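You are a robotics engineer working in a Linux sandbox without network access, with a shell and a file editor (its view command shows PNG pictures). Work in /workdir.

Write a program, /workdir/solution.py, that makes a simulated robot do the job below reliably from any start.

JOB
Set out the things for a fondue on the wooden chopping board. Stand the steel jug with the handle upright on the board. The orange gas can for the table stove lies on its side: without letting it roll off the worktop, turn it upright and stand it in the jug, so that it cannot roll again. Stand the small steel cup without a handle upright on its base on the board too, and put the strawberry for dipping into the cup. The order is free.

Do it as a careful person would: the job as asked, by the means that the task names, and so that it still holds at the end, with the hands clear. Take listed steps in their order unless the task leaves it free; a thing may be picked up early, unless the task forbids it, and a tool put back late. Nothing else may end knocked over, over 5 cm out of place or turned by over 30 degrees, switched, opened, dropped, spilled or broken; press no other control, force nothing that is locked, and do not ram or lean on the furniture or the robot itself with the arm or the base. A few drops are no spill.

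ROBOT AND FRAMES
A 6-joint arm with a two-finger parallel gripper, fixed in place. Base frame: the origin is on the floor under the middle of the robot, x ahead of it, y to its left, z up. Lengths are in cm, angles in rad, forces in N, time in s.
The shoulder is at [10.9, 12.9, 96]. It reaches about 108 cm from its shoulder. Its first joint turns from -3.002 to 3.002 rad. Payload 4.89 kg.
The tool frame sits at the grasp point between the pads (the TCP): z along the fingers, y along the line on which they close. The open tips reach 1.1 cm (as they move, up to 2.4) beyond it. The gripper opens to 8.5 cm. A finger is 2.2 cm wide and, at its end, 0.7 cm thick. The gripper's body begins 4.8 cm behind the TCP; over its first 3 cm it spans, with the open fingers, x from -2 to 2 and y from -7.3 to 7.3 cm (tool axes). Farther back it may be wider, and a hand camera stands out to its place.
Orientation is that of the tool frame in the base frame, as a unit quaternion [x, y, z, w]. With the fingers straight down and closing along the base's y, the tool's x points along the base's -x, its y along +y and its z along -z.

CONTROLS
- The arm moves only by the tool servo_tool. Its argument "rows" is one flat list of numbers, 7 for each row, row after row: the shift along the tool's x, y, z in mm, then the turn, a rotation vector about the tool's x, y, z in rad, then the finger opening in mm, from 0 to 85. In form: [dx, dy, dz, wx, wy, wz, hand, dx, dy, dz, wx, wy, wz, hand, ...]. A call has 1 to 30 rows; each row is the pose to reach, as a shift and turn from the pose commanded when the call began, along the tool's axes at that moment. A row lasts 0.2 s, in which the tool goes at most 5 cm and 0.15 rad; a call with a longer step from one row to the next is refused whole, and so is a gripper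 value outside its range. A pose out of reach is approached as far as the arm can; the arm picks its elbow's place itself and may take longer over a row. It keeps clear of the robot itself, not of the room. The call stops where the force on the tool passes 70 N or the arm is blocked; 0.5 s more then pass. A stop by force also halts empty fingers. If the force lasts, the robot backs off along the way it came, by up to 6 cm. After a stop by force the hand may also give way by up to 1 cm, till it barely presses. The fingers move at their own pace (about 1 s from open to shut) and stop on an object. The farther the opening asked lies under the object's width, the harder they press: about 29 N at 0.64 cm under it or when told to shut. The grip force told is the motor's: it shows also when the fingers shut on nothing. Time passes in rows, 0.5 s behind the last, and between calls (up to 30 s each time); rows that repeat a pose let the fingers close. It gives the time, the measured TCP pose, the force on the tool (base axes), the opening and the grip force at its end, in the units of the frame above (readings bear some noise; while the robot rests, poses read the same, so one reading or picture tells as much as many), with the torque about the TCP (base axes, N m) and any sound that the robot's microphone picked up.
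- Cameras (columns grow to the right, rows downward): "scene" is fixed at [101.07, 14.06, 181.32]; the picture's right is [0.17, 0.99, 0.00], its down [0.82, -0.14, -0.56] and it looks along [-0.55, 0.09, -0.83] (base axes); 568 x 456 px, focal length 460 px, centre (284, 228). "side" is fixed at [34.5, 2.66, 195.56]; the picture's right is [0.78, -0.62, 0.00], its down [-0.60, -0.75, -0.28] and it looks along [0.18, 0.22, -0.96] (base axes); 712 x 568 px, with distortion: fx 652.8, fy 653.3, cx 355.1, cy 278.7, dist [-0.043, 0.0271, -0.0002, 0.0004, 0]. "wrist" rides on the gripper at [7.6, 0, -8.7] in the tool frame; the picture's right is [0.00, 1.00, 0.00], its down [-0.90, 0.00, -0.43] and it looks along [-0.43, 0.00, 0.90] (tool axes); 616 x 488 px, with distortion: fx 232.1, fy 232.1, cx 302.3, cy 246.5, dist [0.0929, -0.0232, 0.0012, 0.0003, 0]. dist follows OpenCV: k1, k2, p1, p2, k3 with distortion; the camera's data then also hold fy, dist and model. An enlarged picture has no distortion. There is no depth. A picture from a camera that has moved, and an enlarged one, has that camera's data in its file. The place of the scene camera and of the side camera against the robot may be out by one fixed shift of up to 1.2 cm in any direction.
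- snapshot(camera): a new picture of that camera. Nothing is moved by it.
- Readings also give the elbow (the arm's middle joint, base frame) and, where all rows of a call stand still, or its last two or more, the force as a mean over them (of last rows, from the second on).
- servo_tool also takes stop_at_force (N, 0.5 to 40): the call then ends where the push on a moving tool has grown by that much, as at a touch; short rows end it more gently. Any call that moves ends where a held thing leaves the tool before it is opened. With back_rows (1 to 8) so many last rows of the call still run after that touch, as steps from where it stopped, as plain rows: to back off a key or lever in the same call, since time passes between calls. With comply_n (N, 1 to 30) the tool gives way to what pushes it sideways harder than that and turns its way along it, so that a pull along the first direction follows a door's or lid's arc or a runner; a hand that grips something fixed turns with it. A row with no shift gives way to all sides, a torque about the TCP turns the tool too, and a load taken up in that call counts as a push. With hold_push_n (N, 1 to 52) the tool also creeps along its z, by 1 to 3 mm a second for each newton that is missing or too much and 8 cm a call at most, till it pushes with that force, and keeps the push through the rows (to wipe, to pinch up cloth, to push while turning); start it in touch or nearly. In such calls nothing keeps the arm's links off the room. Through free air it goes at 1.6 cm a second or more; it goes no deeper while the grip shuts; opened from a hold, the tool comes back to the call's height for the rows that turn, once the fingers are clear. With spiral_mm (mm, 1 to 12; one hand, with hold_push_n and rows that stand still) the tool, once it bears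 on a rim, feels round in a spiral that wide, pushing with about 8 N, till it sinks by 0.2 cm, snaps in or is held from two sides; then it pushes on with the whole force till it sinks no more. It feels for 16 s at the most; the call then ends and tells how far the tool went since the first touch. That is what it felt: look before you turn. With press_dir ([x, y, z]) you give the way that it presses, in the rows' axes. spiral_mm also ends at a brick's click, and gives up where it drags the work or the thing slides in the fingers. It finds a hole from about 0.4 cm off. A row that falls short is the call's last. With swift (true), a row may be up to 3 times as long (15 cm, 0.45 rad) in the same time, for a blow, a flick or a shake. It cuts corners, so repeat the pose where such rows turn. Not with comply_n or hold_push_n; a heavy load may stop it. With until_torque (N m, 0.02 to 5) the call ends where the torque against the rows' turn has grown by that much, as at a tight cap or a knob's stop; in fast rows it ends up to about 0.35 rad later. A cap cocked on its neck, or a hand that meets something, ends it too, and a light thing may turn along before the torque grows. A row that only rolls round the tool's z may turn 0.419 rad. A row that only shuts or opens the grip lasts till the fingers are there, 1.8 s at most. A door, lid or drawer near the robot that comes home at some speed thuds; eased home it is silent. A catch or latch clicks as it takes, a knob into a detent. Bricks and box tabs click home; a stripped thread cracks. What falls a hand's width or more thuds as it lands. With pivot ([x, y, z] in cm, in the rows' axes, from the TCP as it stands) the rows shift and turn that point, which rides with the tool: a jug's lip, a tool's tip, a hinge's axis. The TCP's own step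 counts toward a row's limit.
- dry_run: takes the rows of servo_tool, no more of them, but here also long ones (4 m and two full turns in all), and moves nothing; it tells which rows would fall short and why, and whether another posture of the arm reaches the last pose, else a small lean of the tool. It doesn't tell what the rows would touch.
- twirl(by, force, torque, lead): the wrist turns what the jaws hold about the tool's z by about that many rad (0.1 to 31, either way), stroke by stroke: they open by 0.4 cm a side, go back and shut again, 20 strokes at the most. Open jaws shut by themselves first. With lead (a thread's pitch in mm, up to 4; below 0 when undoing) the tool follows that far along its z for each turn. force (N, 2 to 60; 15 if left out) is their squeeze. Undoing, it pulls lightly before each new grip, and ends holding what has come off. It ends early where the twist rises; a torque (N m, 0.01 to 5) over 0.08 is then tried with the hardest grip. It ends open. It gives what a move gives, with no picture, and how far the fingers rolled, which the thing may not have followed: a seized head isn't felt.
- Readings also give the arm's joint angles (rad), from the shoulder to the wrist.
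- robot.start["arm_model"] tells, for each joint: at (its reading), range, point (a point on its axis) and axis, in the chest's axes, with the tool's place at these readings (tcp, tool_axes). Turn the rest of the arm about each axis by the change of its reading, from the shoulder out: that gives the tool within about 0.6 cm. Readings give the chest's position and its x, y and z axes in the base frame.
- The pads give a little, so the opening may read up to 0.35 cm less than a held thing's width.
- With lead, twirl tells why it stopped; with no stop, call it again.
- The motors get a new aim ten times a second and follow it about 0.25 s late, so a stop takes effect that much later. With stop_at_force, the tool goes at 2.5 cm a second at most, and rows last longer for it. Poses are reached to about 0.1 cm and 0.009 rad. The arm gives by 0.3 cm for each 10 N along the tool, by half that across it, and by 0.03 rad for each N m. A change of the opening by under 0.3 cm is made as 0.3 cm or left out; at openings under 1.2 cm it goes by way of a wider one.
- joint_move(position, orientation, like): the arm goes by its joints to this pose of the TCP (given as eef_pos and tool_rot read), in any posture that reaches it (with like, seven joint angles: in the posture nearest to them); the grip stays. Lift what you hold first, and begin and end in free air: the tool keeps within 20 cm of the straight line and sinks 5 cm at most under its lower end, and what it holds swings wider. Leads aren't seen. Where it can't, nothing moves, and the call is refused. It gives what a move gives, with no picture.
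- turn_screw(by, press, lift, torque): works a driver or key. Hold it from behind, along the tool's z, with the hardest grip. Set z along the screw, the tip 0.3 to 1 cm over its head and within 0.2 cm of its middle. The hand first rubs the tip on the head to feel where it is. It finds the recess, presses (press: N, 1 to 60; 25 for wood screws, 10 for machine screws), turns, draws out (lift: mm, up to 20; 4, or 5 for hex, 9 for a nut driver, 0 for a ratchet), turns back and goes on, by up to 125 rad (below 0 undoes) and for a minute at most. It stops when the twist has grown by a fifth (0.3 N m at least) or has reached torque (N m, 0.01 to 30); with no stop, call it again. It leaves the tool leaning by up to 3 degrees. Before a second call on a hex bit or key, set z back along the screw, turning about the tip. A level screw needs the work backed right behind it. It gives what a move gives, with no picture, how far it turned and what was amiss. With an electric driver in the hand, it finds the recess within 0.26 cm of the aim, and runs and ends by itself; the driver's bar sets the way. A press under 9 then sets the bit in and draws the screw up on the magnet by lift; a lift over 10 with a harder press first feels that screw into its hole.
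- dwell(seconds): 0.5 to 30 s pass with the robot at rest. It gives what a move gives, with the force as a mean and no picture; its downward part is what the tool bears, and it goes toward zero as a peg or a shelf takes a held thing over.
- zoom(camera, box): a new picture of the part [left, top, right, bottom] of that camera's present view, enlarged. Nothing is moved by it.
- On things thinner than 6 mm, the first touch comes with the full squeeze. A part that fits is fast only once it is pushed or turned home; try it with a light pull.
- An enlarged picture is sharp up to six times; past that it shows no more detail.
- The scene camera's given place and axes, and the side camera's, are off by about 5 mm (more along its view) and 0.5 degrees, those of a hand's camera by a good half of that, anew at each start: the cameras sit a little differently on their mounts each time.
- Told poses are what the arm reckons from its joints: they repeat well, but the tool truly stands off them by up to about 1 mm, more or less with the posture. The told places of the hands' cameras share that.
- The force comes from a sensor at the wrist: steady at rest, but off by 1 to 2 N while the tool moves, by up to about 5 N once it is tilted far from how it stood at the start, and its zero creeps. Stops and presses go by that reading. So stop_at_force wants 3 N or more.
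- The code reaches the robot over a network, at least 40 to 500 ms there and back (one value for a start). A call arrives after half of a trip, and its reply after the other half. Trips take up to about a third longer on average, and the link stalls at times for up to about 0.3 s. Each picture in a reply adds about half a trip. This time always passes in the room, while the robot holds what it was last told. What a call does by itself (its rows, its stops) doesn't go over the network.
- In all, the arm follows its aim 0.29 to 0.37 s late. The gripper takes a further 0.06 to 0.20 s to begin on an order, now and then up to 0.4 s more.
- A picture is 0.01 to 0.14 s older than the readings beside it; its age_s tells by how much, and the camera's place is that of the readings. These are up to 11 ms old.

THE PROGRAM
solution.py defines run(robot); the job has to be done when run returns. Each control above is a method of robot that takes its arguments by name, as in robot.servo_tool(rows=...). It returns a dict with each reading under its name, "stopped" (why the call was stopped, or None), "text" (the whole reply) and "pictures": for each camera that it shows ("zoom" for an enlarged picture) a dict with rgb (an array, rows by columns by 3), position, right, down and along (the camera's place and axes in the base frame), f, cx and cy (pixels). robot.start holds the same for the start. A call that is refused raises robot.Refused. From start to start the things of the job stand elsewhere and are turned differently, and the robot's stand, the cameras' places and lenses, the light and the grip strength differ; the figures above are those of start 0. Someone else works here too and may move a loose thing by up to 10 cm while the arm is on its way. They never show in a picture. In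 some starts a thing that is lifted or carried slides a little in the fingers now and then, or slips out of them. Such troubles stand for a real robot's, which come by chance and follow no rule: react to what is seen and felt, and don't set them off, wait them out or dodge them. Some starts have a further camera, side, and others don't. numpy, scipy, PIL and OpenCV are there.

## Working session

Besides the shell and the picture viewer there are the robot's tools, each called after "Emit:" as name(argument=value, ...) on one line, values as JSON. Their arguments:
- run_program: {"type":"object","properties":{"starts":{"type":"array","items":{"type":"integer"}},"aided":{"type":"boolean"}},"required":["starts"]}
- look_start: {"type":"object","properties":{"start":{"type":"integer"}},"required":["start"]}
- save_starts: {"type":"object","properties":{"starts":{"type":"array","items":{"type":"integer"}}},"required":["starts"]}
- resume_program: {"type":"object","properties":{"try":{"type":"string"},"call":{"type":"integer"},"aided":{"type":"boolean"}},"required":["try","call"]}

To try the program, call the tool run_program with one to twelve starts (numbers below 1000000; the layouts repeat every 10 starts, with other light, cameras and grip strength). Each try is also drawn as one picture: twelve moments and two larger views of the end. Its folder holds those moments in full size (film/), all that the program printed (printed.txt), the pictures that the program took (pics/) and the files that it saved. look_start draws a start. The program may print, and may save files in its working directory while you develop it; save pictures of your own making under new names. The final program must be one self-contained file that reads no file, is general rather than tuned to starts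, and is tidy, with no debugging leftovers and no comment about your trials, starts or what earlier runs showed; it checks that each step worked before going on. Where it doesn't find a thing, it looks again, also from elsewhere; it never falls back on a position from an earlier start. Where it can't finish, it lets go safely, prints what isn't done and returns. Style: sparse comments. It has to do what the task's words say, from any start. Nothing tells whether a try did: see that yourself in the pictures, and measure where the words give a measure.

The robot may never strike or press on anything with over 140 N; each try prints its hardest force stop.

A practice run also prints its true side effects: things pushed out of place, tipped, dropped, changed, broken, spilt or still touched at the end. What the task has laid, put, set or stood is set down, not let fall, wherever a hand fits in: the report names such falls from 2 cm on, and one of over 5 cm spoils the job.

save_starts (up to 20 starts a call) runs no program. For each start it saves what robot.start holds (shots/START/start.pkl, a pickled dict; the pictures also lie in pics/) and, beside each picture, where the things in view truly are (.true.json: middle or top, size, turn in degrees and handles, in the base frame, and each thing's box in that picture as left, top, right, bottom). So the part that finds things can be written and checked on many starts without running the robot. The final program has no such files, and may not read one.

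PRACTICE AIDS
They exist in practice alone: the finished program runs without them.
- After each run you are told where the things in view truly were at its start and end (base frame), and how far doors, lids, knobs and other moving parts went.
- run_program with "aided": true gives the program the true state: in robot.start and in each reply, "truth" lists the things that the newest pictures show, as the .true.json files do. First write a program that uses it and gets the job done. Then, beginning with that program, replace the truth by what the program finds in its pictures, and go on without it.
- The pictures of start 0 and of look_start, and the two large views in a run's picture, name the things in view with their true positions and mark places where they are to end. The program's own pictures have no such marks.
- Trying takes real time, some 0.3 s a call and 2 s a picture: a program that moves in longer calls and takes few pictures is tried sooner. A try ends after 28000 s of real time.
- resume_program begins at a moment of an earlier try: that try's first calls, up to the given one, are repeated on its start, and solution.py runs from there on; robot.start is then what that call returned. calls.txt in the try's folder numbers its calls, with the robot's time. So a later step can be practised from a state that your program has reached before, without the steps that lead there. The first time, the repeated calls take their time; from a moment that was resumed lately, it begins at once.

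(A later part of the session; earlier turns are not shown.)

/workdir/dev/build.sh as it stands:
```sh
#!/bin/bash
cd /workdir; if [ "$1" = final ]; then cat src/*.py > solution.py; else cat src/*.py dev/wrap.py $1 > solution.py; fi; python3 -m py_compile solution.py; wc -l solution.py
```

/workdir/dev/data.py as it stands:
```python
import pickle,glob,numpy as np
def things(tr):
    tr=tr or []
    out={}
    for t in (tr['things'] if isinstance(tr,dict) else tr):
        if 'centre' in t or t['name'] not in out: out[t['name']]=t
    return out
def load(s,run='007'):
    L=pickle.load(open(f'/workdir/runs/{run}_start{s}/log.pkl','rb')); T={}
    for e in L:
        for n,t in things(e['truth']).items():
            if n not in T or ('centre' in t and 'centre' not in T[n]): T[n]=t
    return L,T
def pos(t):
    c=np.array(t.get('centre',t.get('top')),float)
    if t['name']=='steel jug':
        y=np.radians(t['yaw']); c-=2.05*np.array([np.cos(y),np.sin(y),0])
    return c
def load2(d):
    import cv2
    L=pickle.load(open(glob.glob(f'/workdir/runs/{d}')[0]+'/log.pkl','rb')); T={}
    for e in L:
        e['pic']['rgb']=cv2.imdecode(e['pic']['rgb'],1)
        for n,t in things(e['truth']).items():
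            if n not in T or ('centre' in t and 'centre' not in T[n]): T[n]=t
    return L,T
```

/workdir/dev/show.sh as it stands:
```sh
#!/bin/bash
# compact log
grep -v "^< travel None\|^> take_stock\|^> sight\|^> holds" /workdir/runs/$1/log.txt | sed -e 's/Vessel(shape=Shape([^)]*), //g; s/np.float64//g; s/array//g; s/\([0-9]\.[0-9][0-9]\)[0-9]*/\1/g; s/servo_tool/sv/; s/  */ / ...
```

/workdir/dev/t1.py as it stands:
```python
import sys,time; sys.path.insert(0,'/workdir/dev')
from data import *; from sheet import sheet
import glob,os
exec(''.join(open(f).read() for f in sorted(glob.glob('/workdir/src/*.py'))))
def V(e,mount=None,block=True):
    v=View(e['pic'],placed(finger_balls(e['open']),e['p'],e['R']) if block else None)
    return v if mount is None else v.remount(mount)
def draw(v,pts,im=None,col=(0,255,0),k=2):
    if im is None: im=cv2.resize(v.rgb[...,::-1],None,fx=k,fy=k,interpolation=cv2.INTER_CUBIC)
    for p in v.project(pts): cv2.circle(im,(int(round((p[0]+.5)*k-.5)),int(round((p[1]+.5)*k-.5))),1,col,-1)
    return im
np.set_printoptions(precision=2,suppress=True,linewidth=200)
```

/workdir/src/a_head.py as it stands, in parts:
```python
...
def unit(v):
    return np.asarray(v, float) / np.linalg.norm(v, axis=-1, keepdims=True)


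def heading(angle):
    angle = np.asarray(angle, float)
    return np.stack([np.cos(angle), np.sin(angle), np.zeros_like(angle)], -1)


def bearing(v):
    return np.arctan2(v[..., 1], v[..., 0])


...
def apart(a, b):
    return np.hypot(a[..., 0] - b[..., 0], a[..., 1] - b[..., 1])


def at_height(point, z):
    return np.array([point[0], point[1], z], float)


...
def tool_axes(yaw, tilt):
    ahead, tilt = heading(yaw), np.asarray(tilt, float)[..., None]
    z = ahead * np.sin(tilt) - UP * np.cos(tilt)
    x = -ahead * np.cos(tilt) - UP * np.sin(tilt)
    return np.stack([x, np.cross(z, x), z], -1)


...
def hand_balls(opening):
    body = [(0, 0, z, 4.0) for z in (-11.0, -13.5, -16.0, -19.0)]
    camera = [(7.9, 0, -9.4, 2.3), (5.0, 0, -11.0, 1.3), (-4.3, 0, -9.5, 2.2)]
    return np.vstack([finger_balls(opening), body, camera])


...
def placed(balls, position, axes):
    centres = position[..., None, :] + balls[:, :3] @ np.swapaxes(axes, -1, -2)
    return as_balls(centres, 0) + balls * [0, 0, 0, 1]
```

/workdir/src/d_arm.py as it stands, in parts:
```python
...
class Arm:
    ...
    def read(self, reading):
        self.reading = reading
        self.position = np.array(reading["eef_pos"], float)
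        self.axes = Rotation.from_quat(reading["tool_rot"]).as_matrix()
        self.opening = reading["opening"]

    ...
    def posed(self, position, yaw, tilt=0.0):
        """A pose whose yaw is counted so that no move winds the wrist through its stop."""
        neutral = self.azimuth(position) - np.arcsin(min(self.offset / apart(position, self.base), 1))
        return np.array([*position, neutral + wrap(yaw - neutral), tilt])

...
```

```bash
cd /workdir; cat > dev/t10.py <<'E'
exec(open('dev/t1.py').read())
import pickle,re
D=pickle.load(open('runs/014_start0/dry.pkl','rb'))
st=pickle.load(open('shots/0/start.pkl','rb'))
class R: start=st
a=Arm(R)
rows=[]
for r,z,t,ry,g,text,d in D:
    if 'joint' in text: continue
    mid=g.copy(); mid[4]=0; mid[2]=125
    P=np.vstack([mid]+[mid+(g-mid)*k for k in (.33,.67,1)])
    m=re.search(r'\(row (\d): .*?short by ([\d.]+) cm and ([\d.]+)',text)
    if m:
        k=int(m.group(1))-1; f=float(m.group(3))/(t/3)
        g=P[k]+(P[k-1]-P[k])*f
    poses=g[None]
    axes=tool_axes(poses[:,3],poses[:,4])
    wrist=poses[:,:3]-a.hand*axes[...,2]-a.base
    radius=np.hypot(wrist[:,0],wrist[:,1])
    side=heading(bearing(wrist)-np.arcsin(np.minimum(a.offset/radius,1))+np.pi/2)
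    link=np.cross(axes[...,2],side); end=wrist-a.link*unit(link)-a.offset*side
    span=np.linalg.norm(end,axis=1,keepdims=True)
    along=(span**2+a.upper**2-a.fore**2)/(2*span)
    elbow=(along*end+np.sqrt(np.maximum(a.upper**2-along**2,0))*np.cross(end,side))/span
    hb=placed(hand_balls(8.5),poses[:,:3],axes)[0]
    fore=a.base+elbow+(end-elbow)*np.linspace(0,1,40)[:,None]
    up=a.base+a.offset*side+elbow*np.linspace(0,1,40)[:,None]
    dist=(np.linalg.norm(hb[:,None,:3]-fore[None],axis=-1)-hb[:,3:]).min(1)
    d2=(np.linalg.norm(hb[:,None,:3]-up[None],axis=-1)-hb[:,3:]).min(1)
    d3=np.linalg.norm(up-a.base-wrist,axis=1).min(); d4=np.linalg.norm(up-a.base-end-a.offset*side,axis=1).min()
    if m: print(r,z,t,round(np.degrees(ry)),'tilt %.2f zs %.2f span %.1f rad %.1f fore %.1f (%d) up %.1f (%d) wr %.1f end %.1f'%(g[4],axes[0,:,2]@side[0],span[0,0],radius[0],dist.min(),dist.argmin()-len(hb),d2.min(),d2.argmin()-len(hb),d3,d4),'cam',(np.linalg.norm(hb[-3,:3]-fore,axis=1)).min().round(1))
    else: rows.append((span[0,0],axes[0,:,2]@side[0],dist.min(),d2.min(),d3,d4,(np.linalg.norm(hb[-3,:3]-fore,axis=1)).min(),r,z,t,np.degrees(ry)))
for r in sorted(rows)[:14]: print(np.round(r,2))
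E
python3 dev/t10.py 2>&1 | tail -70
```

```text
38 107 0.9 -75 tilt 0.34 zs -0.30 span 50.0 rad 36.8 fore 12.3 (-4) up 38.1 (-17) wr 47.7 end 37.9 cam 23.6
38 107 0.9 -60 tilt 0.30 zs -0.22 span 49.5 rad 35.0 fore 12.6 (-4) up 37.0 (-3) wr 47.6 end 37.8 cam 22.7
38 107 0.9 -45 tilt 0.34 zs -0.17 span 46.9 rad 32.8 fore 12.8 (-4) up 35.2 (-3) wr 46.7 end 36.8 cam 21.4
38 107 0.9 -30 tilt 0.48 zs -0.11 span 40.0 rad 28.9 fore 13.1 (-4) up 32.0 (-3) wr 43.4 end 33.4 cam 20.2
38 107 1.1 -75 tilt 0.35 zs -0.31 span 50.9 rad 36.7 fore 12.2 (-4) up 38.5 (-17) wr 48.0 end 38.2 cam 23.5
38 107 1.1 -60 tilt 0.31 zs -0.23 span 50.1 rad 34.9 fore 12.6 (-4) up 37.4 (-3) wr 47.8 end 38.0 cam 22.6
38 107 1.1 -45 tilt 0.35 zs -0.17 span 47.7 rad 32.7 fore 12.8 (-4) up 35.6 (-3) wr 47.0 end 37.1 cam 21.4
38 107 1.1 -30 tilt 0.49 zs -0.11 span 41.3 rad 28.7 fore 13.1 (-4) up 32.8 (-3) wr 44.1 end 34.1 cam 20.2
38 107 1.1 0 tilt 1.08 zs 0.71 span 15.5 rad 16.6 fore 16.1 (-4) up 16.9 (-3) wr 24.2 end 14.3 cam 25.1
38 107 1.25 -75 tilt 0.36 zs -0.32 span 51.1 rad 36.7 fore 12.2 (-4) up 38.7 (-17) wr 48.0 end 38.2 cam 23.4
38 107 1.25 -60 tilt 0.31 zs -0.23 span 50.8 rad 34.9 fore 12.6 (-4) up 37.6 (-3) wr 48.0 end 38.1 cam 22.6
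38 107 1.25 -45 tilt 0.34 zs -0.17 span 48.4 rad 32.8 fore 12.8 (-4) up 35.9 (-3) wr 47.3 end 37.4 cam 21.4
38 107 1.25 -30 tilt 0.48 zs -0.11 span 42.4 rad 28.8 fore 13.1 (-4) up 33.4 (-3) wr 44.7 end 34.7 cam 20.2
38 107 1.25 -15 tilt 1.15 zs 0.24 span 15.2 rad 17.6 fore 14.5 (-4) up 21.1 (-3) wr 23.0 end 14.1 cam 21.9
38 107 1.25 0 tilt 1.13 zs 0.75 span 15.7 rad 16.1 fore 16.3 (-4) up 17.0 (-3) wr 24.3 end 14.5 cam 25.5
50 107 1.1 -75 tilt 1.00 zs -0.83 span 44.2 rad 48.9 fore 7.6 (-13) up 42.2 (-4) wr 45.3 end 35.6 cam 17.6
50 107 1.25 -75 tilt 1.01 zs -0.84 span 45.1 rad 48.9 fore 7.4 (-13) up 42.6 (-4) wr 45.8 end 36.0 cam 17.4
50 107 1.25 -60 tilt 1.13 zs -0.84 span 37.5 rad 43.4 fore 6.8 (-13) up 37.3 (-4) wr 39.1 end 31.9 cam 14.3
50 121 1.1 -75 tilt 1.01 zs -0.84 span 51.9 rad 48.9 fore 7.4 (-13) up 44.8 (-13) wr 48.3 end 38.4 cam 17.4
50 121 1.25 -75 tilt 1.03 zs -0.85 span 52.0 rad 48.9 fore 7.2 (-13) up 44.8 (-13) wr 48.4 end 38.5 cam 17.3
50 121 1.25 -60 tilt 1.11 zs -0.83 span 44.9 rad 43.4 fore 6.9 (-13) up 42.2 (-4) wr 44.4 end 36.0 cam 14.5
[ 15.09   0.23  14.4   20.74  23.    13.92  21.69  38.   107.     1.1  -15.  ]
[ 17.63   0.95  16.95  14.71  21.28  16.26  29.22  38.   107.     1.25  15.  ]
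[ 19.19   0.88  16.72  16.21  25.08  17.67  27.62  38.   107.     1.1   15.  ]
[ 20.31   0.55  15.58  19.37  28.57  18.66  23.51  38.   107.     0.9    0.  ]
[ 20.35   0.17  14.16  21.98  28.53  18.7   21.04  38.   107.     0.9  -15.  ]
[ 21.97   0.47  15.15  24.24  23.89  20.11  23.64  50.   107.     1.25   0.  ]
[ 22.41   0.78  16.33  24.93  25.9   20.49  25.91  50.   107.     1.25  15.  ]
[ 22.95   0.74  16.23  19.12  29.8   20.95  25.51  38.   107.     0.9   15.  ]
[ 23.77   0.02  13.41  25.49  24.5   21.64  20.22  50.   107.     1.25 -15.  ]
[ 24.1    0.42  15.11  27.96  28.22  21.92  23.    50.   107.     1.1    0.  ]
[ 24.66   0.71  16.13  28.67  30.13  22.4   25.1   50.   107.     1.1   15.  ]
[ 24.78   0.92  16.85  28.45  31.03  22.5   27.57  50.   107.     1.25  30.  ]
[ 24.97   0.93  16.89  17.23  25.04  22.66  30.79  38.   107.     1.25  30.  ]
[ 25.37   0.89  16.74  18.49  28.08  22.98  29.24  38.   107.     1.1   30.  ]
```

```bash
cd /workdir; cat > dev/t10.py <<'E'
exec(open('dev/t1.py').read())
import pickle,re
D=pickle.load(open('runs/014_start0/dry.pkl','rb'))
st=pickle.load(open('shots/0/start.pkl','rb'))
class R: start=st
a=Arm(R)
rows=[]
def kin(g):
    poses=g[None]
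    axes=tool_axes(poses[:,3],poses[:,4])
    wrist=poses[:,:3]-a.hand*axes[...,2]-a.base
    radius=np.hypot(wrist[:,0],wrist[:,1])
    q1=bearing(wrist)-np.arcsin(np.minimum(a.offset/radius,1))
    side=heading(q1+np.pi/2)
    link=np.cross(axes[...,2],side); end=wrist-a.link*unit(link)-a.offset*side
    span=np.linalg.norm(end,axis=1,keepdims=True)
    along=(span**2+a.upper**2-a.fore**2)/(2*span)
    elbow=(along*end+np.sqrt(np.maximum(a.upper**2-along**2,0))*np.cross(end,side))/span
    return np.degrees(q1[0]), np.degrees(np.arctan2(elbow[0]@heading(q1[0]),elbow[0,2])), elbow[0]+a.base, end[0]+a.base, wrist[0]+a.base
for r,z,t,ry,g,text,d in D:
    if 'joint' in text or r!=38: continue
    mid=g.copy(); mid[4]=0; mid[2]=125
    P=np.vstack([mid]+[mid+(g-mid)*k for k in (.33,.67,1)])
    m=re.search(r'\(row (\d): .*?short by ([\d.]+) cm and ([\d.]+)',text)
    if m:
        k=int(m.group(1))-1; f=float(m.group(3))/(t/3)
        g=P[k]+(P[k-1]-P[k])*f
    if t==0.9 or m: print(bool(m),t,round(np.degrees(ry)),*[np.round(x,1) for x in kin(g)])
print(kin(a.pose))
print([D[i][5] for i in range(len(D)) if 'body' in D[i][5]][:2])
E
python3 dev/t10.py 2>&1 | tail -70
```

```text
False 0.9 -150 41.7 11.4 [ 12.3   5.6 137.7] [ 40.9  31.  129.3] [ 37.1  45.6 122. ]
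False 0.9 -135 45.8 8.0 [ 10.1   4.2 138.1] [ 36.6  31.5 128.7] [ 32.2  46.2 122. ]
False 0.9 -120 49.4 3.4 [  7.6   1.9 138.4] [ 32.2  30.6 127.8] [ 27.3  45.5 122. ]
False 0.9 -105 52.3 -2.2 [  5.   -1.3 138.5] [ 27.8  28.2 126.2] [ 22.8  43.5 122. ]
False 0.9 -90 54.0 -8.2 [  2.4  -4.9 138.1] [ 23.9  24.6 123.8] [ 18.9  40.5 122. ]
True 0.9 -75 36.6 -20.2 [ -5.8  -8.7 135.9] [ 25.5  14.5 139.7] [ 25.5  31.1 141.1]
True 0.9 -60 33.5 -22.7 [ -7.6  -9.  135.2] [ 24.8  12.4 140.1] [ 25.5  29.  142.1]
True 0.9 -45 31.6 -25.9 [ -9.8  -9.7 134.2] [ 23.4  10.7 138.3] [ 24.5  27.1 141.1]
True 0.9 -30 29.3 -32.0 [-13.6 -11.  132. ] [ 20.5   8.2 132.4] [ 21.8  24.2 136.9]
False 0.9 -15 18.5 -40.7 [-20.3  -8.8 128.2] [ 14.5   2.8 114.3] [ 16.2  17.5 122. ]
False 0.9 0 1.1 -49.3 [-26.2  -0.6 123.7] [ 12.1   0.1 115.4] [ 19.3  13.7 122. ]
False 0.9 15 -9.5 -50.7 [-26.4   5.4 122.9] [ 12.   -1.  118.1] [ 23.2  10.7 122. ]
False 0.9 30 -12.5 -43.9 [-22.8   6.4 126.6] [ 15.2  -2.  121.7] [ 27.8   8.9 122. ]
False 0.9 45 -11.3 -33.9 [-17.2   4.7 131.3] [ 20.6  -2.9 124.6] [ 32.8   8.3 122. ]
False 0.9 60 -8.1 -23.8 [-11.    2.4 134.9] [ 26.9  -3.  126.6] [ 37.6   9.  122. ]
False 0.9 75 -3.9 -14.8 [ -4.8   0.7 137.1] [ 33.2  -1.8 127.9] [ 42.2  11.  122. ]
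False 0.9 90 0.9 -7.0 [  0.8  -0.1 138.2] [ 38.8   0.5 128.7] [ 46.1  14.1 122. ]
False 0.9 105 6.0 -0.5 [  5.6  -0.  138.5] [ 43.5   4.  129.2] [ 49.  18. 122.]
False 0.9 120 11.3 4.9 [  9.6   0.7 138.3] [ 47.    8.2 129.6] [ 50.9  22.6 122. ]
True 1.1 -75 36.9 -20.1 [ -5.7  -8.8 135.9] [ 25.5  14.6 140.7] [ 25.3  31.3 142.1]
True 1.1 -60 33.9 -22.6 [ -7.6  -9.1 135.2] [ 24.6  12.5 140.8] [ 25.3  29.1 142.9]
True 1.1 -45 31.9 -25.9 [ -9.8  -9.8 134.2] [ 23.2  10.7 139.2] [ 24.3  27.1 142.1]
True 1.1 -30 29.4 -32.1 [-13.7 -11.1 132. ] [ 20.4   8.1 133.8] [ 21.6  24.2 138.4]
True 1.1 0 -7.9 -55.5 [-28.7   4.8 120.1] [  9.1  -0.4 111.2] [ 17.6  11.9 118.6]
True 1.25 -75 37.4 -20.0 [ -5.6  -8.8 135.9] [ 25.3  14.8 141. ] [ 25.   31.4 142.4]
True 1.25 -60 33.8 -22.5 [ -7.5  -9.  135.3] [ 24.7  12.5 141.5] [ 25.3  29.1 143.6]
True 1.25 -45 31.8 -25.7 [ -9.7  -9.7 134.3] [ 23.3  10.7 139.9] [ 24.3  27.1 142.8]
True 1.25 -30 29.4 -31.9 [-13.6 -11.  132.1] [ 20.5   8.2 135. ] [ 21.7  24.2 139.5]
True 1.25 -15 15.3 -38.9 [-19.7  -7.  129.1] [ 13.    1.9 109.4] [ 13.5  16.  118.5]
True 1.25 0 -10.4 -58.1 [-29.5   6.5 118.4] [  8.4  -0.4 111.5] [ 17.2  11.6 119.1]
(np.float64(-20.883060773008435), np.float64(-21.0238324427991), array([ -8.24,   5.43, 135.67]), array([ 24.63,  -7.11, 152.94]), array([ 38.74,   1.85, 152.96]))
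["would fall short: row 3, 4 (row 3: the arm would meet the robot's body; short by 5.2 cm and 0.262 rad; another posture of the arm reaches the last pose)", "would fall short: row 3, 4 (row 3: the arm would meet the robot's body; short by 6.0 cm and 0.297 rad; no clear posture reaches the last pose from here; it does with the tool turned by [-0.157, 0.035, -0.209] rad about the base axes)"]
```

View /workdir/start0/pics/000_scene.png

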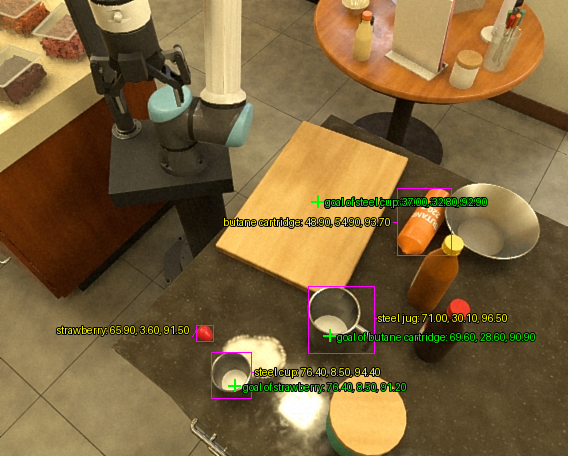

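```bash
cd /workdir; cat > dev/x3.py <<'E'
def run(robot):
    a=Arm(robot); out=[]
    for z in (98,112,128):
      for az in np.radians(np.arange(-60,111,15)):
            P=np.array([a.posed(at_height(a.base+60*heading(az*k),z+10*(1-k)),az*k) for k in (0,.33,.67,1)]+[a.posed(at_height(a.base+r*heading(az),z),az) for r in np.arange(56,22,-1.5)])
            turned=Rotation.from_matrix(a.axes.T@tool_axes(P[:,3],P[:,4])).as_rotvec()
            rows=np.column_stack([(P[:,:3]-a.position)@a.axes*10,turned,[85]*len(P)])
            try: o=robot.dry_run(rows=rows.ravel().tolist()); t=o['text']
            except robot.Refused as e: o={}; t='REF '+str(e)
            out.append((z,az,P,t))
    _pk.dump(out,open('dry.pkl','wb'))
E
dev/build.sh dev/x3.py
```

```text
1336 solution.py
```

Emit:
run_program(starts=[0,3], aided=true)

```text
start 0: the program ran to its end; ended at 4 s after 36 calls; force stops 0; side effects: none; picture: runs/015_start0/film.png
truly, at the start (base frame, cm): steel jug middle [71.0, 30.1, 96.5], turned 45.0 degrees; chopping board top [37.0, 32.8, 92.9], turned -37.0 degrees; butane cartridge middle [48.9, 54.9, 93.7], turned 45.0 degrees; jug top [69.6, 28.6, 90.9], turned 45.0 degrees; steel cup middle [76.4, 8.5, 94.4], turned 56.0 degrees; strawberry middle [65.9, 3.6, 91.5], turned -56.0 degrees
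truly, at the end (base frame, cm): steel jug middle [71.0, 30.1, 96.5], turned 45.0 degrees; chopping board top [37.0, 32.8, 92.9], turned -37.0 degrees; butane cartridge middle [48.9, 54.9, 93.7], turned 45.0 degrees; jug top [69.6, 28.6, 90.9], turned 45.0 degrees; steel cup middle [76.4, 8.5, 94.4], turned 56.0 degrees; strawberry middle [65.9, 3.6, 91.5], turned -56.0 degrees

start 3: the program ran to its end; ended at 3 s after 36 calls; force stops 0; side effects: none; picture: runs/015_start3/film.png
truly, at the start (base frame, cm): steel jug middle [73.8, 30.3, 96.5], turned -144.0 degrees; chopping board top [31.1, 35.9, 92.9], turned -43.0 degrees; butane cartridge middle [51.3, 46.1, 93.7], turned 45.0 degrees; jug top [75.5, 31.6, 90.9], turned -144.0 degrees; steel cup middle [83.3, 20.3, 94.4], turned 148.0 degrees; strawberry middle [57.7, 5.8, 91.5], turned 125.0 degrees
truly, at the end (base frame, cm): steel jug middle [73.8, 30.3, 96.5], turned -144.0 degrees; chopping board top [31.1, 35.9, 92.9], turned -43.0 degrees; butane cartridge middle [51.3, 46.1, 93.7], turned 45.0 degrees; jug top [75.5, 31.6, 90.9], turned -144.0 degrees; steel cup middle [83.3, 20.3, 94.4], turned 148.0 degrees; strawberry middle [57.7, 5.8, 91.5], turned 125.0 degrees
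```

```bash
cd /workdir; cat > dev/t11.py <<'E'
exec(open('dev/t10.py').read().split('for r,z,t,ry')[0])
for s in (0,3):
  D=pickle.load(open('runs/015_start%d/dry.pkl'%s,'rb'))
  for z,az,P,text in D:
    m=re.search(r'\(row (\d+): (.*?); short',text)
    if m:
        k=int(m.group(1))-1
        print(s,z,round(np.degrees(az)),k,'r %.1f'%apart(P[k],a.base),m.group(2)[:30],*[np.round(x,1) for x in kin(P[k])[:3]])
    else: print(s,z,round(np.degrees(az)),'ok',*[np.round(x,1) for x in kin(P[-1])[:3]])
E
python3 dev/t11.py
```

```text
0 98 -60 ok -95.6 -45.5 [  9.   30.2 125.8]
0 98 -45 ok -80.6 -45.5 [  1.1  29.9 125.8]
0 98 -30 ok -65.6 -45.5 [ -6.5  27.6 125.8]
0 98 -15 ok -50.6 -45.5 [-13.2  23.5 125.8]
0 98 0 ok -35.6 -45.5 [-18.7  17.7 125.8]
0 98 15 ok -20.6 -45.5 [-22.4  10.7 125.8]
0 98 30 ok -5.6 -45.5 [-24.2   3.  125.8]
0 98 45 ok 9.4 -45.5 [-23.9  -4.9 125.8]
0 98 60 19 r 33.5 the arm would meet the robot's 36.4 -22.5 [ -7.1  -9.6 135.3]
0 98 75 17 r 36.5 the arm would meet the robot's 53.5 -17.1 [ -1.4 -10.  136.6]
0 98 90 18 r 35.0 the arm would meet the robot's 67.5 -19.7 [  0.5 -13.3 136. ]
0 98 105 15 r 39.5 the arm would meet the robot's 85.2 -12.1 [  5.3  -8.9 137.6]
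0 112 -60 ok -95.6 -43.7 [  8.9  29.2 126.7]
0 112 -45 ok -80.6 -43.7 [  1.2  28.9 126.7]
0 112 -30 ok -65.6 -43.7 [ -6.1  26.7 126.7]
0 112 -15 ok -50.6 -43.7 [-12.6  22.7 126.7]
0 112 0 ok -35.6 -43.7 [-17.8  17.1 126.7]
0 112 15 ok -20.6 -43.7 [-21.5  10.3 126.7]
0 112 30 ok -5.6 -43.7 [-23.2   2.9 126.7]
0 112 45 ok 9.4 -43.7 [-22.9  -4.8 126.7]
0 112 60 17 r 36.5 the arm would meet the robot's 38.5 -21.0 [ -5.9  -9.5 135.7]
0 112 75 15 r 39.5 the arm would meet the robot's 55.2 -16.4 [ -0.9  -9.9 136.8]
0 112 90 15 r 39.5 the arm would meet the robot's 70.2 -16.4 [  1.9 -11.3 136.8]
0 112 105 13 r 42.5 the arm would meet the robot's 86.6 -12.0 [  5.5  -8.8 137.6]
0 128 -60 16 r 38.0 the arm would meet the robot's -80.6 -14.5 [  4.3  10.5 137.1]
0 128 -45 ok -80.6 -34.7 [  2.1  23.9 130.9]
0 128 -30 ok -65.6 -34.7 [ -4.   22.1 130.9]
0 128 -15 ok -50.6 -34.7 [ -9.4  18.7 130.9]
0 128 0 ok -35.6 -34.7 [-13.7  14.1 130.9]
0 128 15 ok -20.6 -34.7 [-16.7   8.5 130.9]
0 128 30 ok -5.6 -34.7 [-18.1   2.4 130.9]
0 128 45 ok 9.4 -34.7 [-17.9  -3.9 130.9]
0 128 60 20 r 32.0 the arm would meet the robot's 35.2 -22.5 [ -7.3  -9.4 135.3]
0 128 75 17 r 36.5 the arm would meet the robot's 53.5 -16.5 [ -1.2  -9.7 136.7]
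0 128 90 18 r 35.0 the arm would meet the robot's 67.5 -18.5 [  0.8 -12.5 136.3]
0 128 105 15 r 39.5 the arm would meet the robot's 85.2 -12.5 [  5.2  -9.1 137.5]
3 98 -60 ok -95.6 -45.5 [  9.   30.2 125.8]
3 98 -45 ok -80.6 -45.5 [  1.1  29.9 125.8]
3 98 -30 ok -65.6 -45.5 [ -6.5  27.6 125.8]
3 98 -15 ok -50.6 -45.5 [-13.2  23.5 125.8]
3 98 0 ok -35.6 -45.5 [-18.7  17.7 125.8]
3 98 15 ok -20.6 -45.5 [-22.4  10.7 125.8]
3 98 30 ok -5.6 -45.5 [-24.2   3.  125.8]
3 98 45 ok 9.4 -45.5 [-23.9  -4.9 125.8]
3 98 60 19 r 33.5 the arm would meet the robot's 36.4 -22.5 [ -7.1  -9.6 135.3]
3 98 75 17 r 36.5 the arm would meet the robot's 53.5 -17.1 [ -1.4 -10.  136.6]
3 98 90 17 r 36.5 the arm would meet the robot's 68.5 -17.1 [  1.4 -11.6 136.6]
3 98 105 15 r 39.5 the arm would meet the robot's 85.2 -12.1 [  5.3  -8.9 137.6]
3 112 -60 ok -95.6 -43.7 [  8.9  29.2 126.7]
3 112 -45 ok -80.6 -43.7 [  1.2  28.9 126.7]
3 112 -30 ok -65.6 -43.7 [ -6.1  26.7 126.7]
3 112 -15 ok -50.6 -43.7 [-12.6  22.7 126.7]
3 112 0 ok -35.6 -43.7 [-17.8  17.1 126.7]
3 112 15 ok -20.6 -43.7 [-21.5  10.3 126.7]
3 112 30 ok -5.6 -43.7 [-23.2   2.9 126.7]
3 112 45 ok 9.4 -43.7 [-22.9  -4.8 126.7]
3 112 60 17 r 36.5 the arm would meet the robot's 38.5 -21.0 [ -5.9  -9.5 135.7]
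3 112 75 15 r 39.5 the arm would meet the robot's 55.2 -16.4 [ -0.9  -9.9 136.8]
3 112 90 15 r 39.5 the arm would meet the robot's 70.2 -16.4 [  1.9 -11.3 136.8]
3 112 105 13 r 42.5 the arm would meet the robot's 86.6 -12.0 [  5.5  -8.8 137.6]
3 128 -60 16 r 38.0 the arm would meet the robot's -80.6 -14.5 [  4.3  10.5 137.1]
3 128 -45 ok -80.6 -34.7 [  2.1  23.9 130.9]
3 128 -30 ok -65.6 -34.7 [ -4.   22.1 130.9]
3 128 -15 ok -50.6 -34.7 [ -9.4  18.7 130.9]
3 128 0 ok -35.6 -34.7 [-13.7  14.1 130.9]
3 128 15 ok -20.6 -34.7 [-16.7   8.5 130.9]
3 128 30 ok -5.6 -34.7 [-18.1   2.4 130.9]
3 128 45 ok 9.4 -34.7 [-17.9  -3.9 130.9]
3 128 60 20 r 32.0 the arm would meet the robot's 35.2 -22.5 [ -7.3  -9.4 135.3]
3 128 75 17 r 36.5 the arm would meet the robot's 53.5 -16.5 [ -1.2  -9.7 136.7]
3 128 90 18 r 35.0 the arm would meet the robot's 67.5 -18.5 [  0.8 -12.5 136.3]
3 128 105 15 r 39.5 the arm would meet the robot's 85.2 -12.5 [  5.2  -9.1 137.5]
```

```bash
cd /workdir; cat dev/data.py; dev/show.sh 013_start22 200 | grep -v "^ #" | sed -n 1,140p
```

```text
import pickle,glob,numpy as np
def things(tr):
    tr=tr or []
    out={}
    for t in (tr['things'] if isinstance(tr,dict) else tr):
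        if 'centre' in t or t['name'] not in out: out[t['name']]=t
    return out
def load(s,run='007'):
    L=pickle.load(open(f'/workdir/runs/{run}_start{s}/log.pkl','rb')); T={}
    for e in L:
        for n,t in things(e['truth']).items():
            if n not in T or ('centre' in t and 'centre' not in T[n]): T[n]=t
    return L,T
def pos(t):
    c=np.array(t.get('centre',t.get('top')),float)
    if t['name']=='steel jug':
        y=np.radians(t['yaw']); c-=2.05*np.array([np.cos(y),np.sin(y),0])
    return c
def load2(d):
    import cv2
    L=pickle.load(open(glob.glob(f'/workdir/runs/{d}')[0]+'/log.pkl','rb')); T={}
    for e in L:
        e['pic']['rgb']=cv2.imdecode(e['pic']['rgb'],1)
        for n,t in things(e['truth']).items():
            if n not in T or ('centre' in t and 'centre' not in T[n]): T[n]=t
    return L,T
 fit warmth [28.38, 38.41, 93.02, 2.26] 1.0
> travel [25.07, 41.86, 135.02, 1.14, 0.0]
> travel [43.39, 26.79, 135.02, 0.62, 0.0]
> travel [51.77, 4.59, 135.02, 0.1, 0.0]
> travel [73.66, 6.79, 135.02, 0.1, 0.25]
> travel [61.28, 39.6, 135.02, 0.62, 0.25]
> travel [34.19, 61.88, 135.02, 1.14, 0.25]
 fit shine [58.41, 44.81, 90.61] 0.86
 fit shine [10.92, 46.23, 93.02] 0.0
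 fit redness [48.14, 66.52, 93.88, 2.36, -0.0] 0.81
 fit redness [49.72, 65.01, 93.83, 5.5, 0.01] 0.99
 fit redness [-15.03, 88.43, -0.0, -0.01] 0.47
 fit redness [13.47, 48.88, 96.23, 0.7, 0.0] 0.25
 fit redness [12.68, 48.23, 96.22, 3.84, -0.0] 0.17
 fit shine [73.77, 16.15, 90.48] 0.74
 fit shine [10.92, 49.48, 93.02] 0.0
< take_stock ({'jug': foot=([58.41, 44.81, 90.61]), handle=(1.41)), 'can': Can(base=([43.19, 71.56, 93.73]), axis=([ 0.71, -0.71, 0.01])), 'cup': foot=([73.77, 16.15, 90.48]), handle=None), 'berry': B
> calibrate
> travel [24.86, 32.36, 101.02, 1.04, 0.0]
 fit warmth [28.31, 38.4, 92.86, 2.26, 0.14, -0.08, 0.16, 0.0, -0.0, -0.0] 1.0
< calibrate (Board(centre=([28.31, 38.4 , 92.86]), angle=(2.26)), ([ 0.14, -0.08, 0.16]), ([ 0.01, -0.02, -0.15]))
 fit shine [58.37, 44.89, 90.42] 0.86
 fit shine [10.83, 46.12, 92.86] 0.0
 fit redness [48.03, 66.63, 93.66, 2.36, -0.0] 0.82
 fit redness [49.64, 65.09, 93.6, 5.5, 0.01] 1.0
 fit redness [-15.11, 88.2, -0.0, -0.01] 0.47
 fit redness [13.38, 48.88, 96.07, 0.7, 0.0] 0.25
 fit redness [12.62, 48.24, 96.06, 3.84, -0.0] 0.17
 fit shine [73.77, 16.26, 90.32] 0.75
 fit shine [10.83, 49.62, 92.86] 0.0
< take_stock ({'jug': foot=([58.37, 44.89, 90.42]), handle=(1.41)), 'can': Can(base=([43.1 , 71.64, 93.5 ]), axis=([ 0.71, -0.71, 0.01])), 'cup': foot=([73.77, 16.26, 90.32]), handle=None), 'berry': B
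> home_in jug
> travel [58.37, 40.31, 113.12, 0.0, 0.0]
 fit shine [58.4, 44.84, 90.42] 0.92
 fit shine [46.37, 35.39, 92.86] 0.0
< sight (0.06, {'jug': foot=([58.4 , 44.84, 90.42]), handle=(1.36)), 'can': Can(base=([43.1 , 71.64, 93.5 ]), axis=([ 0.71, -0.71, 0.01])), 'cup': foot=([73.77, 16.26, 90.32]), handle=None), 'berry': 
> travel [57.22, 40.42, 106.62, -0.26, 0.0]
 fit shine [58.34, 44.82, 90.45] 0.94
 fit shine [45.4, 37.59, 92.86] 0.0
< sight (0.06, {'jug': foot=([58.34, 44.82, 90.45]), handle=(1.36)), 'can': Can(base=([43.1 , 71.64, 93.5 ]), axis=([ 0.71, -0.71, 0.01])), 'cup': foot=([73.77, 16.26, 90.32]), handle=None), 'berry': 
 fit shine [58.3, 44.82, 90.45] 0.93
 fit shine [51.34, 33.07, 92.86] 0.0
< sight (0.04, {'jug': foot=([58.3 , 44.82, 90.45]), handle=(1.36)), 'can': Can(base=([43.1 , 71.64, 93.5 ]), axis=([ 0.71, -0.71, 0.01])), 'cup': foot=([73.77, 16.26, 90.32]), handle=None), 'berry': 
< home_in Grasp(pose=([ 57.16, 40.39, 101.65, -0.26, 0. ]), opening=3.2, width=0.65, depth=3.5, way=([0., 0., 1.]))
> take jug
< holds True
< holds True
< take None
> travel [26.94, 40.43, 106.56, 0.74, 0.0]
< holds True
> lower [26.94, 40.43, 104.06, 0.74, 0.0] 2.5
< holds True
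< holds True
< holds True
< lower None
> let_go [0.0, 0.0, 1.0]
< let_go None
 fit shine [11.09, 32.28, 90.36] 0.0
 fit shine [24.46, 43.43, 92.9] 0.65
< sight (0.71, {'jug': foot=([24.46, 43.43, 92.9 ]), handle=(2.35)), 'can': Can(base=([43.1 , 71.64, 93.5 ]), axis=([ 0.71, -0.71, 0.01])), 'cup': foot=([73.77, 16.26, 90.32]), handle=None), 'berry': 
> home_in can
> travel [53.0, 61.74, 107.16, -0.79, -0.34]
 fit redness [48.16, 66.44, 93.58, 2.36, -0.0] 0.69
 fit redness [49.71, 64.92, 93.53, 5.5, 0.0] 0.86
 fit redness [50.64, 63.59, 0.0, 0.0] 0.0
 fit redness [32.61, 56.51, 96.06, 2.26, -0.0] 0.38
 fit redness [33.11, 55.89, 96.06, 5.4, -0.0] 0.36
< sight (0.20, {'jug': foot=([24.46, 43.43, 92.9 ]), handle=(2.35)), 'can': Can(base=([43.16, 71.45, 93.5 ]), axis=([ 0.71, -0.71, 0. ])), 'cup': foot=([73.77, 16.26, 90.32]), handle=None), 'berry': B
> travel [53.08, 61.57, 100.54, -0.78, -0.35]
 fit redness [48.05, 66.56, 93.65, 2.36, -0.0] 0.76
 fit redness [49.66, 64.94, 93.52, 5.5, 0.0] 0.88
 fit redness [49.21, 65.42, 0.0, 0.0] 0.0
< sight (0.05, {'jug': foot=([24.46, 43.43, 92.9 ]), handle=(2.35)), 'can': Can(base=([43.12, 71.48, 93.48]), axis=([ 0.71, -0.71, 0. ])), 'cup': foot=([73.77, 16.26, 90.32]), handle=None), 'berry': B
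 fit redness [47.73, 66.82, 93.59, 2.35, 0.0] 0.92
 fit redness [49.56, 64.99, 93.61, 5.5, 0.0] 0.93
< sight (0.14, {'jug': foot=([24.46, 43.43, 92.9 ]), handle=(2.35)), 'can': Can(base=([43.02, 71.53, 93.6 ]), axis=([ 0.71, -0.71, 0. ])), 'cup': foot=([73.77, 16.26, 90.32]), handle=None), 'berry': B
< home_in Grasp(pose=([53.02, 61.58, 93.54, -0.78, -0.35]), opening=8.5, width=6.4, depth=5.5, way=([0., 0., 1.]))
> take can
< holds True
< holds True
< take None
> way_into_jug
< way_into_jug [24.52, 43.47, 107.43, 0.26, 1.22]
> travel [17.18, 47.72, 121.63, 0.26, 1.22]
< travel SETBACK the arm fell short of a pose
> recover
< holds True
> travel [51.26, 59.79, 98.55, -0.78, -0.35]
< holds True
> let_go [0.0, 0.0, 1.0]
< let_go None
< recover None
> travel [25.02, 41.88, 134.86, 1.14, 0.0]
> travel [43.38, 26.81, 134.86, 0.62, 0.0]
> travel [51.77, 4.59, 134.86, 0.1, 0.0]
> travel [73.66, 6.79, 134.86, 0.1, 0.25]
> travel [61.26, 39.63, 134.86, 0.62, 0.25]
> travel [34.12, 61.91, 134.86, 1.14, 0.25]
 fit shine [90.56, 40.86, 90.36] 0.0
 fit shine [24.42, 43.44, 92.9] 0.74
 fit redness [48.38, 66.95, 93.64, 2.37, -0.0] 0.82
 fit redness [49.99, 65.42, 93.6, 5.5, 0.01] 0.98
 fit redness [-15.2, 88.16, -0.0, -0.01] 0.53
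 fit redness [11.66, 40.89, 96.05, 2.27, 0.0] 0.32
 fit redness [12.85, 39.42, 96.05, 5.41, -0.0] 0.23
 fit shine [73.76, 16.26, 90.34] 0.78
 fit shine [22.96, 43.89, 92.86] 0.24
< take_stock ({'jug': foot=([24.42, 43.44, 92.9 ]), handle=(2.35)), 'can': Can(base=([43.42, 71.93, 93.52]), axis=([ 0.71, -0.7 , 0.01])), 'cup': foot=([73.76, 16.26, 90.34]), handle=None), 'berry': B
> home_in can
> travel [53.36, 62.07, 107.14, -0.78, -0.34]
 fit redness [48.43, 66.85, 93.54, 2.36, -0.0] 0.69
 fit redness [50.07, 65.24, 93.55, 5.5, 0.0] 0.82
 fit redness [50.99, 63.92, 0.0, 0.0] 0.0
 fit redness [38.39, 49.58, 96.06, 2.26, -0.0] 0.34
 fit redness [39.67, 48.03, 96.07, 5.4, 0.0] 0.34
< sight (0.20, {'jug': foot=([24.42, 43.44, 92.9 ]), handle=(2.35)), 'can': Can(base=([43.51, 71.76, 93.53]), axis=([ 0.71, -0.7 , 0. ])), 'cup': foot=([73.76, 16.26, 90.34]), handle=None), 'berry': B
> travel [53.44, 61.89, 100.56, -0.78, -0.35]
 fit redness [48.31, 66.91, 93.53, 2.36, -0.0] 0.76
 fit redness [50.01, 65.23, 93.53, 5.5, 0.01] 0.83
 fit redness [50.07, 64.74, 0.0, 0.0] 0.0
< sight (0.06, {'jug': foot=([24.42, 43.44, 92.9 ]), handle=(2.35)), 'can': Can(base=([43.45, 71.76, 93.48]), axis=([ 0.71, -0.71, 0.01])), 'cup': foot=([73.76, 16.26, 90.34]), handle=None), 'berry': 
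 fit redness [48.09, 67.13, 93.59, 2.36, 0.0] 0.9
 fit redness [49.93, 65.31, 93.59, 5.5, 0.0] 0.87
< sight (2.70, {'jug': foot=([24.42, 43.44, 92.9 ]), handle=(2.35)), 'can': Can(base=([54.64, 60.6 , 93.57]), axis=([-0.71, 0.71, 0. ])), 'cup': foot=([73.76, 16.26, 90.34]), handle=None), 'berry': Be
 fit redness [48.29, 66.92, 93.53, 2.36, -0.0] 0.78
 fit redness [49.99, 65.24, 93.53, 5.5, 0.01] 0.83
 fit redness [50.09, 65.13, 0.0, 0.0] 0.0
< sight (2.68, {'jug': foot=([24.42, 43.44, 92.9 ]), handle=(2.35)), 'can': Can(base=([43.43, 71.76, 93.48]), axis=([ 0.71, -0.71, 0.01])), 'cup': foot=([73.76, 16.26, 90.34]), handle=None), 'berry': 
> travel [53.36, 61.89, 107.06, -0.78, -0.34]
 fit redness [48.42, 66.83, 93.56, 2.36, -0.0] 0.68
 fit redness [50.05, 65.24, 93.55, 5.5, 0.0] 0.84
 fit redness [50.99, 63.74, 0.0, 0.0] 0.0
 fit redness [38.42, 49.52, 96.07, 2.26, -0.0] 0.33
 fit redness [39.75, 47.9, 96.07, 5.4, 0.0] 0.34
< sight (0.06, {'jug': foot=([24.42, 43.44, 92.9 ]), handle=(2.35)), 'can': Can(base=([43.49, 71.76, 93.52]), axis=([ 0.71, -0.71, 0. ])), 'cup': foot=([73.76, 16.26, 90.34]), handle=None), 'berry': B
> travel [53.42, 61.89, 100.56, -0.78, -0.35]
 fit redness [48.32, 66.93, 93.54, 2.36, -0.0] 0.76
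 fit redness [50.02, 65.26, 93.54, 5.5, 0.01] 0.83
 fit redness [50.05, 64.74, 0.0, 0.0] 0.0
< sight (0.03, {'jug': foot=([24.42, 43.44, 92.9 ]), handle=(2.35)), 'can': Can(base=([43.46, 71.78, 93.48]), axis=([ 0.71, -0.71, 0.01])), 'cup': foot=([73.76, 16.26, 90.34]), handle=None), 'berry': 
```

```bash
cd /workdir; dev/show.sh 013_start22 260 | grep -n "home_in berry" ; dev/show.sh 013_start22 200 | awk '/home_in cup/{f=1} f' | grep -v "sv 2 \|sv 1 " | head -120
```

```text
406:> home_in berry
> home_in cup
> travel [73.77, 16.26, 107.24, 0.26, 0.0]
 #165 sv 19 t 303.2 [73.85, 16.28, 107.34] op 8.53 0.0 F [-0.5, -0.5, -0.3] 
 #167 snapshot pic 38
 fit shine [73.71, 16.28, 90.36] 0.86
< sight (0.05, {'jug': foot=([24.41, 43.46, 92.9 ]), handle=(2.35)), 'can': Can(base=([43.34, 71.9 , 93.51]), axis=([ 0.72, -0.7 , 0.01])), 'cup': foot=([73.71, 16.28, 90.36]), handle=None), 'berry': 
> travel [73.71, 16.28, 100.76, 0.26, 0.0]
 #168 sv 5 t 306.7 [73.7, 16.36, 100.78] op 8.53 0.0 F [0.6, -0.1, 0.6] 
 #170 snapshot pic 39
 fit shine [73.71, 16.27, 90.44] 0.81
< sight (0.07, {'jug': foot=([24.41, 43.46, 92.9 ]), handle=(2.35)), 'can': Can(base=([43.34, 71.9 , 93.51]), axis=([ 0.72, -0.7 , 0.01])), 'cup': foot=([73.71, 16.27, 90.44]), handle=None), 'berry': 
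 #174 sv 8 5 t 314.8 [73.67, 16.3, 97.46] op 8.53 0.0 F [0.2, -0.7, 0.4] 
 #176 snapshot pic 40
 fit shine [73.69, 16.26, 90.46] 0.82
< sight (0.03, {'jug': foot=([24.41, 43.46, 92.9 ]), handle=(2.35)), 'can': Can(base=([43.34, 71.9 , 93.51]), axis=([ 0.72, -0.7 , 0.01])), 'cup': foot=([73.69, 16.26, 90.46]), handle=None), 'berry': 
< home_in Grasp(pose=([73.71, 16.27, 97.44, 0.26, 0. ]), opening=8.5, width=6.74, depth=1.90, way=([0., 0., 1.]))
> take cup
< holds True
 #178 sv 7 t 321.2 [73.69, 16.25, 102.43] op 6.95 33.8 F [0.4, -0.5, -1.1] 
< holds True
< take None
> travel [34.73, 30.72, 102.34, 0.26, 0.0]
 #180 sv 19 t 327.3 [34.72, 30.68, 102.26] op 6.91 33.6 F [0.3, -0.4, -1.4] 
< holds True
> lower [34.73, 30.72, 99.84, 0.26, 0.0] 2.5
 #182 sv 15 4.5 t 331.7 [34.73, 30.7, 100.06] op 6.91 33.5 F [-0.1, 0.6, -0.1] stopped in row 12: the force on the tool 
< holds True
< lower None
> let_go [0.0, 0.0, 1.0]
 #184 sv 5 t 335.2 [34.69, 30.68, 103.47] op 8.53 0.0 F [-0.1, 0.3, -0.4] 
< let_go None
 #185 sv 3 t 336.7 [34.73, 30.72, 111.47] op 8.53 0.0 F [0.6, -0.1, 0.5] 
 #187 snapshot pic 41
 fit shine [44.46, 22.21, 90.36] 0.0
 fit shine [34.64, 30.81, 92.85] 0.36
< sight (0.11, {'jug': foot=([24.41, 43.46, 92.9 ]), handle=(2.35)), 'can': Can(base=([43.34, 71.9 , 93.51]), axis=([ 0.72, -0.7 , 0.01])), 'cup': foot=([34.64, 30.81, 92.85]), handle=None), 'berry': 
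> home_in berry
> travel [55.01, 25.05, 103.56, -0.52, 0.0]
 #188 sv 9 t 341.0 [54.99, 25.1, 103.48] op 8.53 0.0 F [0.2, 0.0, -0.1] 
 #190 snapshot pic 42
< sight (0.10, {'jug': foot=([24.41, 43.46, 92.9 ]), handle=(2.35)), 'can': Can(base=([43.34, 71.9 , 93.51]), axis=([ 0.72, -0.7 , 0.01])), 'cup': foot=([34.64, 30.81, 92.85]), handle=None), 'berry': 
> travel [54.91, 25.01, 97.06, 0.45, 0.0]
 #191 sv 11 t 345.8 [55.01, 25.04, 97.04] op 8.53 0.1 F [0.5, 0.0, 0.4] 
 #193 snapshot pic 43
< sight (0.16, {'jug': foot=([24.41, 43.46, 92.9 ]), handle=(2.35)), 'can': Can(base=([43.34, 71.9 , 93.51]), axis=([ 0.72, -0.7 , 0.01])), 'cup': foot=([34.64, 30.81, 92.85]), handle=None), 'berry': 
 #197 sv 8 5 t 354.3 [54.79, 24.93, 93.6] op 4.61 0.0 F [0.0, 0.1, 0.1] 
 #199 snapshot pic 44
< sight (0.02, {'jug': foot=([24.41, 43.46, 92.9 ]), handle=(2.35)), 'can': Can(base=([43.34, 71.9 , 93.51]), axis=([ 0.72, -0.7 , 0.01])), 'cup': foot=([34.64, 30.81, 92.85]), handle=None), 'berry': 
< home_in Grasp(pose=([54.79, 24.9 , 93.56, 0.48, 0. ]), opening=4.6, width=2.8, depth=2.0, way=([0., 0., 1.]))
> gauge_berry
 #200 snapshot pic 45
 #201 zoom pic 46
< gauge_berry [-1.39, 1.29]
> pinch 2.68
< pinch None
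> take berry
 #209 snapshot pic 47
< holds True
 #210 sv 7 t 368.2 [54.75, 24.89, 98.59] op 2.84 0.0 F [0.3, -0.3, -0.5] 
 #212 snapshot pic 48
< holds True
< take None
> travel [34.64, 30.81, 107.5, 0.48, 0.0]
 #213 sv 14 t 373.6 [34.64, 30.75, 107.52] op 2.84 0.8 F [-0.4, -0.5, 0.4] 
 #215 snapshot pic 49
< holds True
 #216 snapshot pic 50
 fit shine [22.39, 19.81, 90.36] 0.0
 fit shine [34.62, 30.75, 92.86] 0.34
< sight (0.06, {'jug': foot=([24.41, 43.46, 92.9 ]), handle=(2.35)), 'can': Can(base=([43.34, 71.9 , 93.51]), axis=([ 0.72, -0.7 , 0.01])), 'cup': foot=([34.62, 30.75, 92.86]), handle=None), 'berry': 
> travel [34.62, 30.75, 105.02, 0.48, 0.0]
 #217 sv 3 t 377.1 [34.64, 30.75, 105.04] op 2.84 0.9 F [0.3, 0.4, -0.1] 
 #218 snapshot pic 51
< holds True
 #219 snapshot pic 52
 fit shine [22.87, 19.5, 90.36] 0.0
 fit shine [34.64, 30.71, 92.86] 0.42
< sight (0.04, {'jug': foot=([24.41, 43.46, 92.9 ]), handle=(2.35)), 'can': Can(base=([43.34, 71.9 , 93.51]), axis=([ 0.72, -0.7 , 0.01])), 'cup': foot=([34.64, 30.71, 92.86]), handle=None), 'berry': 
 #222 sv 18 3 t 384.8 [34.64, 30.68, 100.18] op 2.84 0.5 F [-0.4, -0.2, 0.0] 
 #223 sv 4 t 386.4 [34.64, 30.68, 100.2] op 3.02 0.0 F [-0.34, -0.21, 0.31] 
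 #225 sv 9 t 391.2 [34.64, 30.67, 107.5] op 2.84 0.0 F [0.6, -1.0, -0.2] 
 #227 snapshot pic 53
< holds False
> home_in can
> travel [53.38, 62.13, 107.14, -0.77, -0.34]
 #228 sv 13 t 396.3 [53.45, 62.15, 107.23] op 2.84 0.0 F [-1.4, -0.2, -0.4] 
 #230 snapshot pic 54
 fit redness [48.48, 66.76, 93.58, 2.37, -0.0] 0.61
 fit redness [50.03, 65.26, 93.51, 5.51, 0.0] 0.83
 fit redness [50.97, 63.94, 0.0, 0.0] 0.0
 fit redness [32.64, 56.53, 96.06, 2.26, -0.0] 0.38
 fit redness [33.15, 55.91, 96.06, 5.4, -0.0] 0.38
< sight (0.20, {'jug': foot=([24.41, 43.46, 92.9 ]), handle=(2.35)), 'can': Can(base=([43.4 , 71.71, 93.5 ]), axis=([ 0.72, -0.7 , 0. ])), 'cup': foot=([34.64, 30.71, 92.86]), handle=None), 'berry': B
> travel [53.44, 61.95, 100.52, -0.77, -0.35]
 #231 sv 5 t 399.9 [53.5, 62.06, 100.54] op 2.84 0.0 F [-1.4, -0.5, -0.6] 
 #233 snapshot pic 55
 fit redness [48.37, 66.87, 93.59, 2.37, -0.0] 0.72
 fit redness [50.0, 65.28, 93.49, 5.51, 0.0] 0.81
 fit redness [49.53, 65.76, 0.0, 0.0] 0.0
< sight (0.03, {'jug': foot=([24.41, 43.46, 92.9 ]), handle=(2.35)), 'can': Can(base=([43.38, 71.74, 93.46]), axis=([ 0.72, -0.7 , 0. ])), 'cup': foot=([34.64, 30.71, 92.86]), handle=None), 'berry': B
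 #237 sv 15 5 t 410.1 [53.46, 61.92, 93.52] op 8.53 0.0 F [-0.9, -0.6, -0.1] 
 #239 snapshot pic 56
 fit redness [49.81, 65.44, 93.56, 2.37, 0.0] 0.8
 fit redness [49.92, 65.33, 93.56, 5.51, -0.0] 0.87
< sight (0.11, {'jug': foot=([24.41, 43.46, 92.9 ]), handle=(2.35)), 'can': Can(base=([43.3 , 71.79, 93.57]), axis=([ 0.72, -0.7 , -0. ])), 'cup': foot=([34.64, 30.71, 92.86]), handle=None), 'berry': 
< home_in Grasp(pose=([53.41, 61.97, 93.51, -0.77, -0.35]), opening=8.5, width=6.4, depth=5.5, way=([0., 0., 1.]))
> take can
< holds True
 #241 sv 8 t 416.7 [51.66, 60.18, 98.46] op 6.26 32.6 F [-1.4, -0.4, -4.4] 
< holds True
< take None
> way_into_jug
< way_into_jug [24.39, 43.56, 107.36, 0.27, 1.23]
> travel [17.0, 47.73, 121.56, 0.27, 1.23]
 #243 sv 25 t 424.1 [21.69, 56.16, 120.5] op 6.26 32.8 F [4.2, -1.0, -4.3] 
 #244 sv 5 t 425.6 [18.54, 50.48, 121.21] op 6.26 33.3 F [4.2, -1.3, -4.1] 
< travel SETBACK the arm fell short of a pose
> recover
< holds True
> travel [51.65, 60.23, 98.55, -0.78, -0.34]
```

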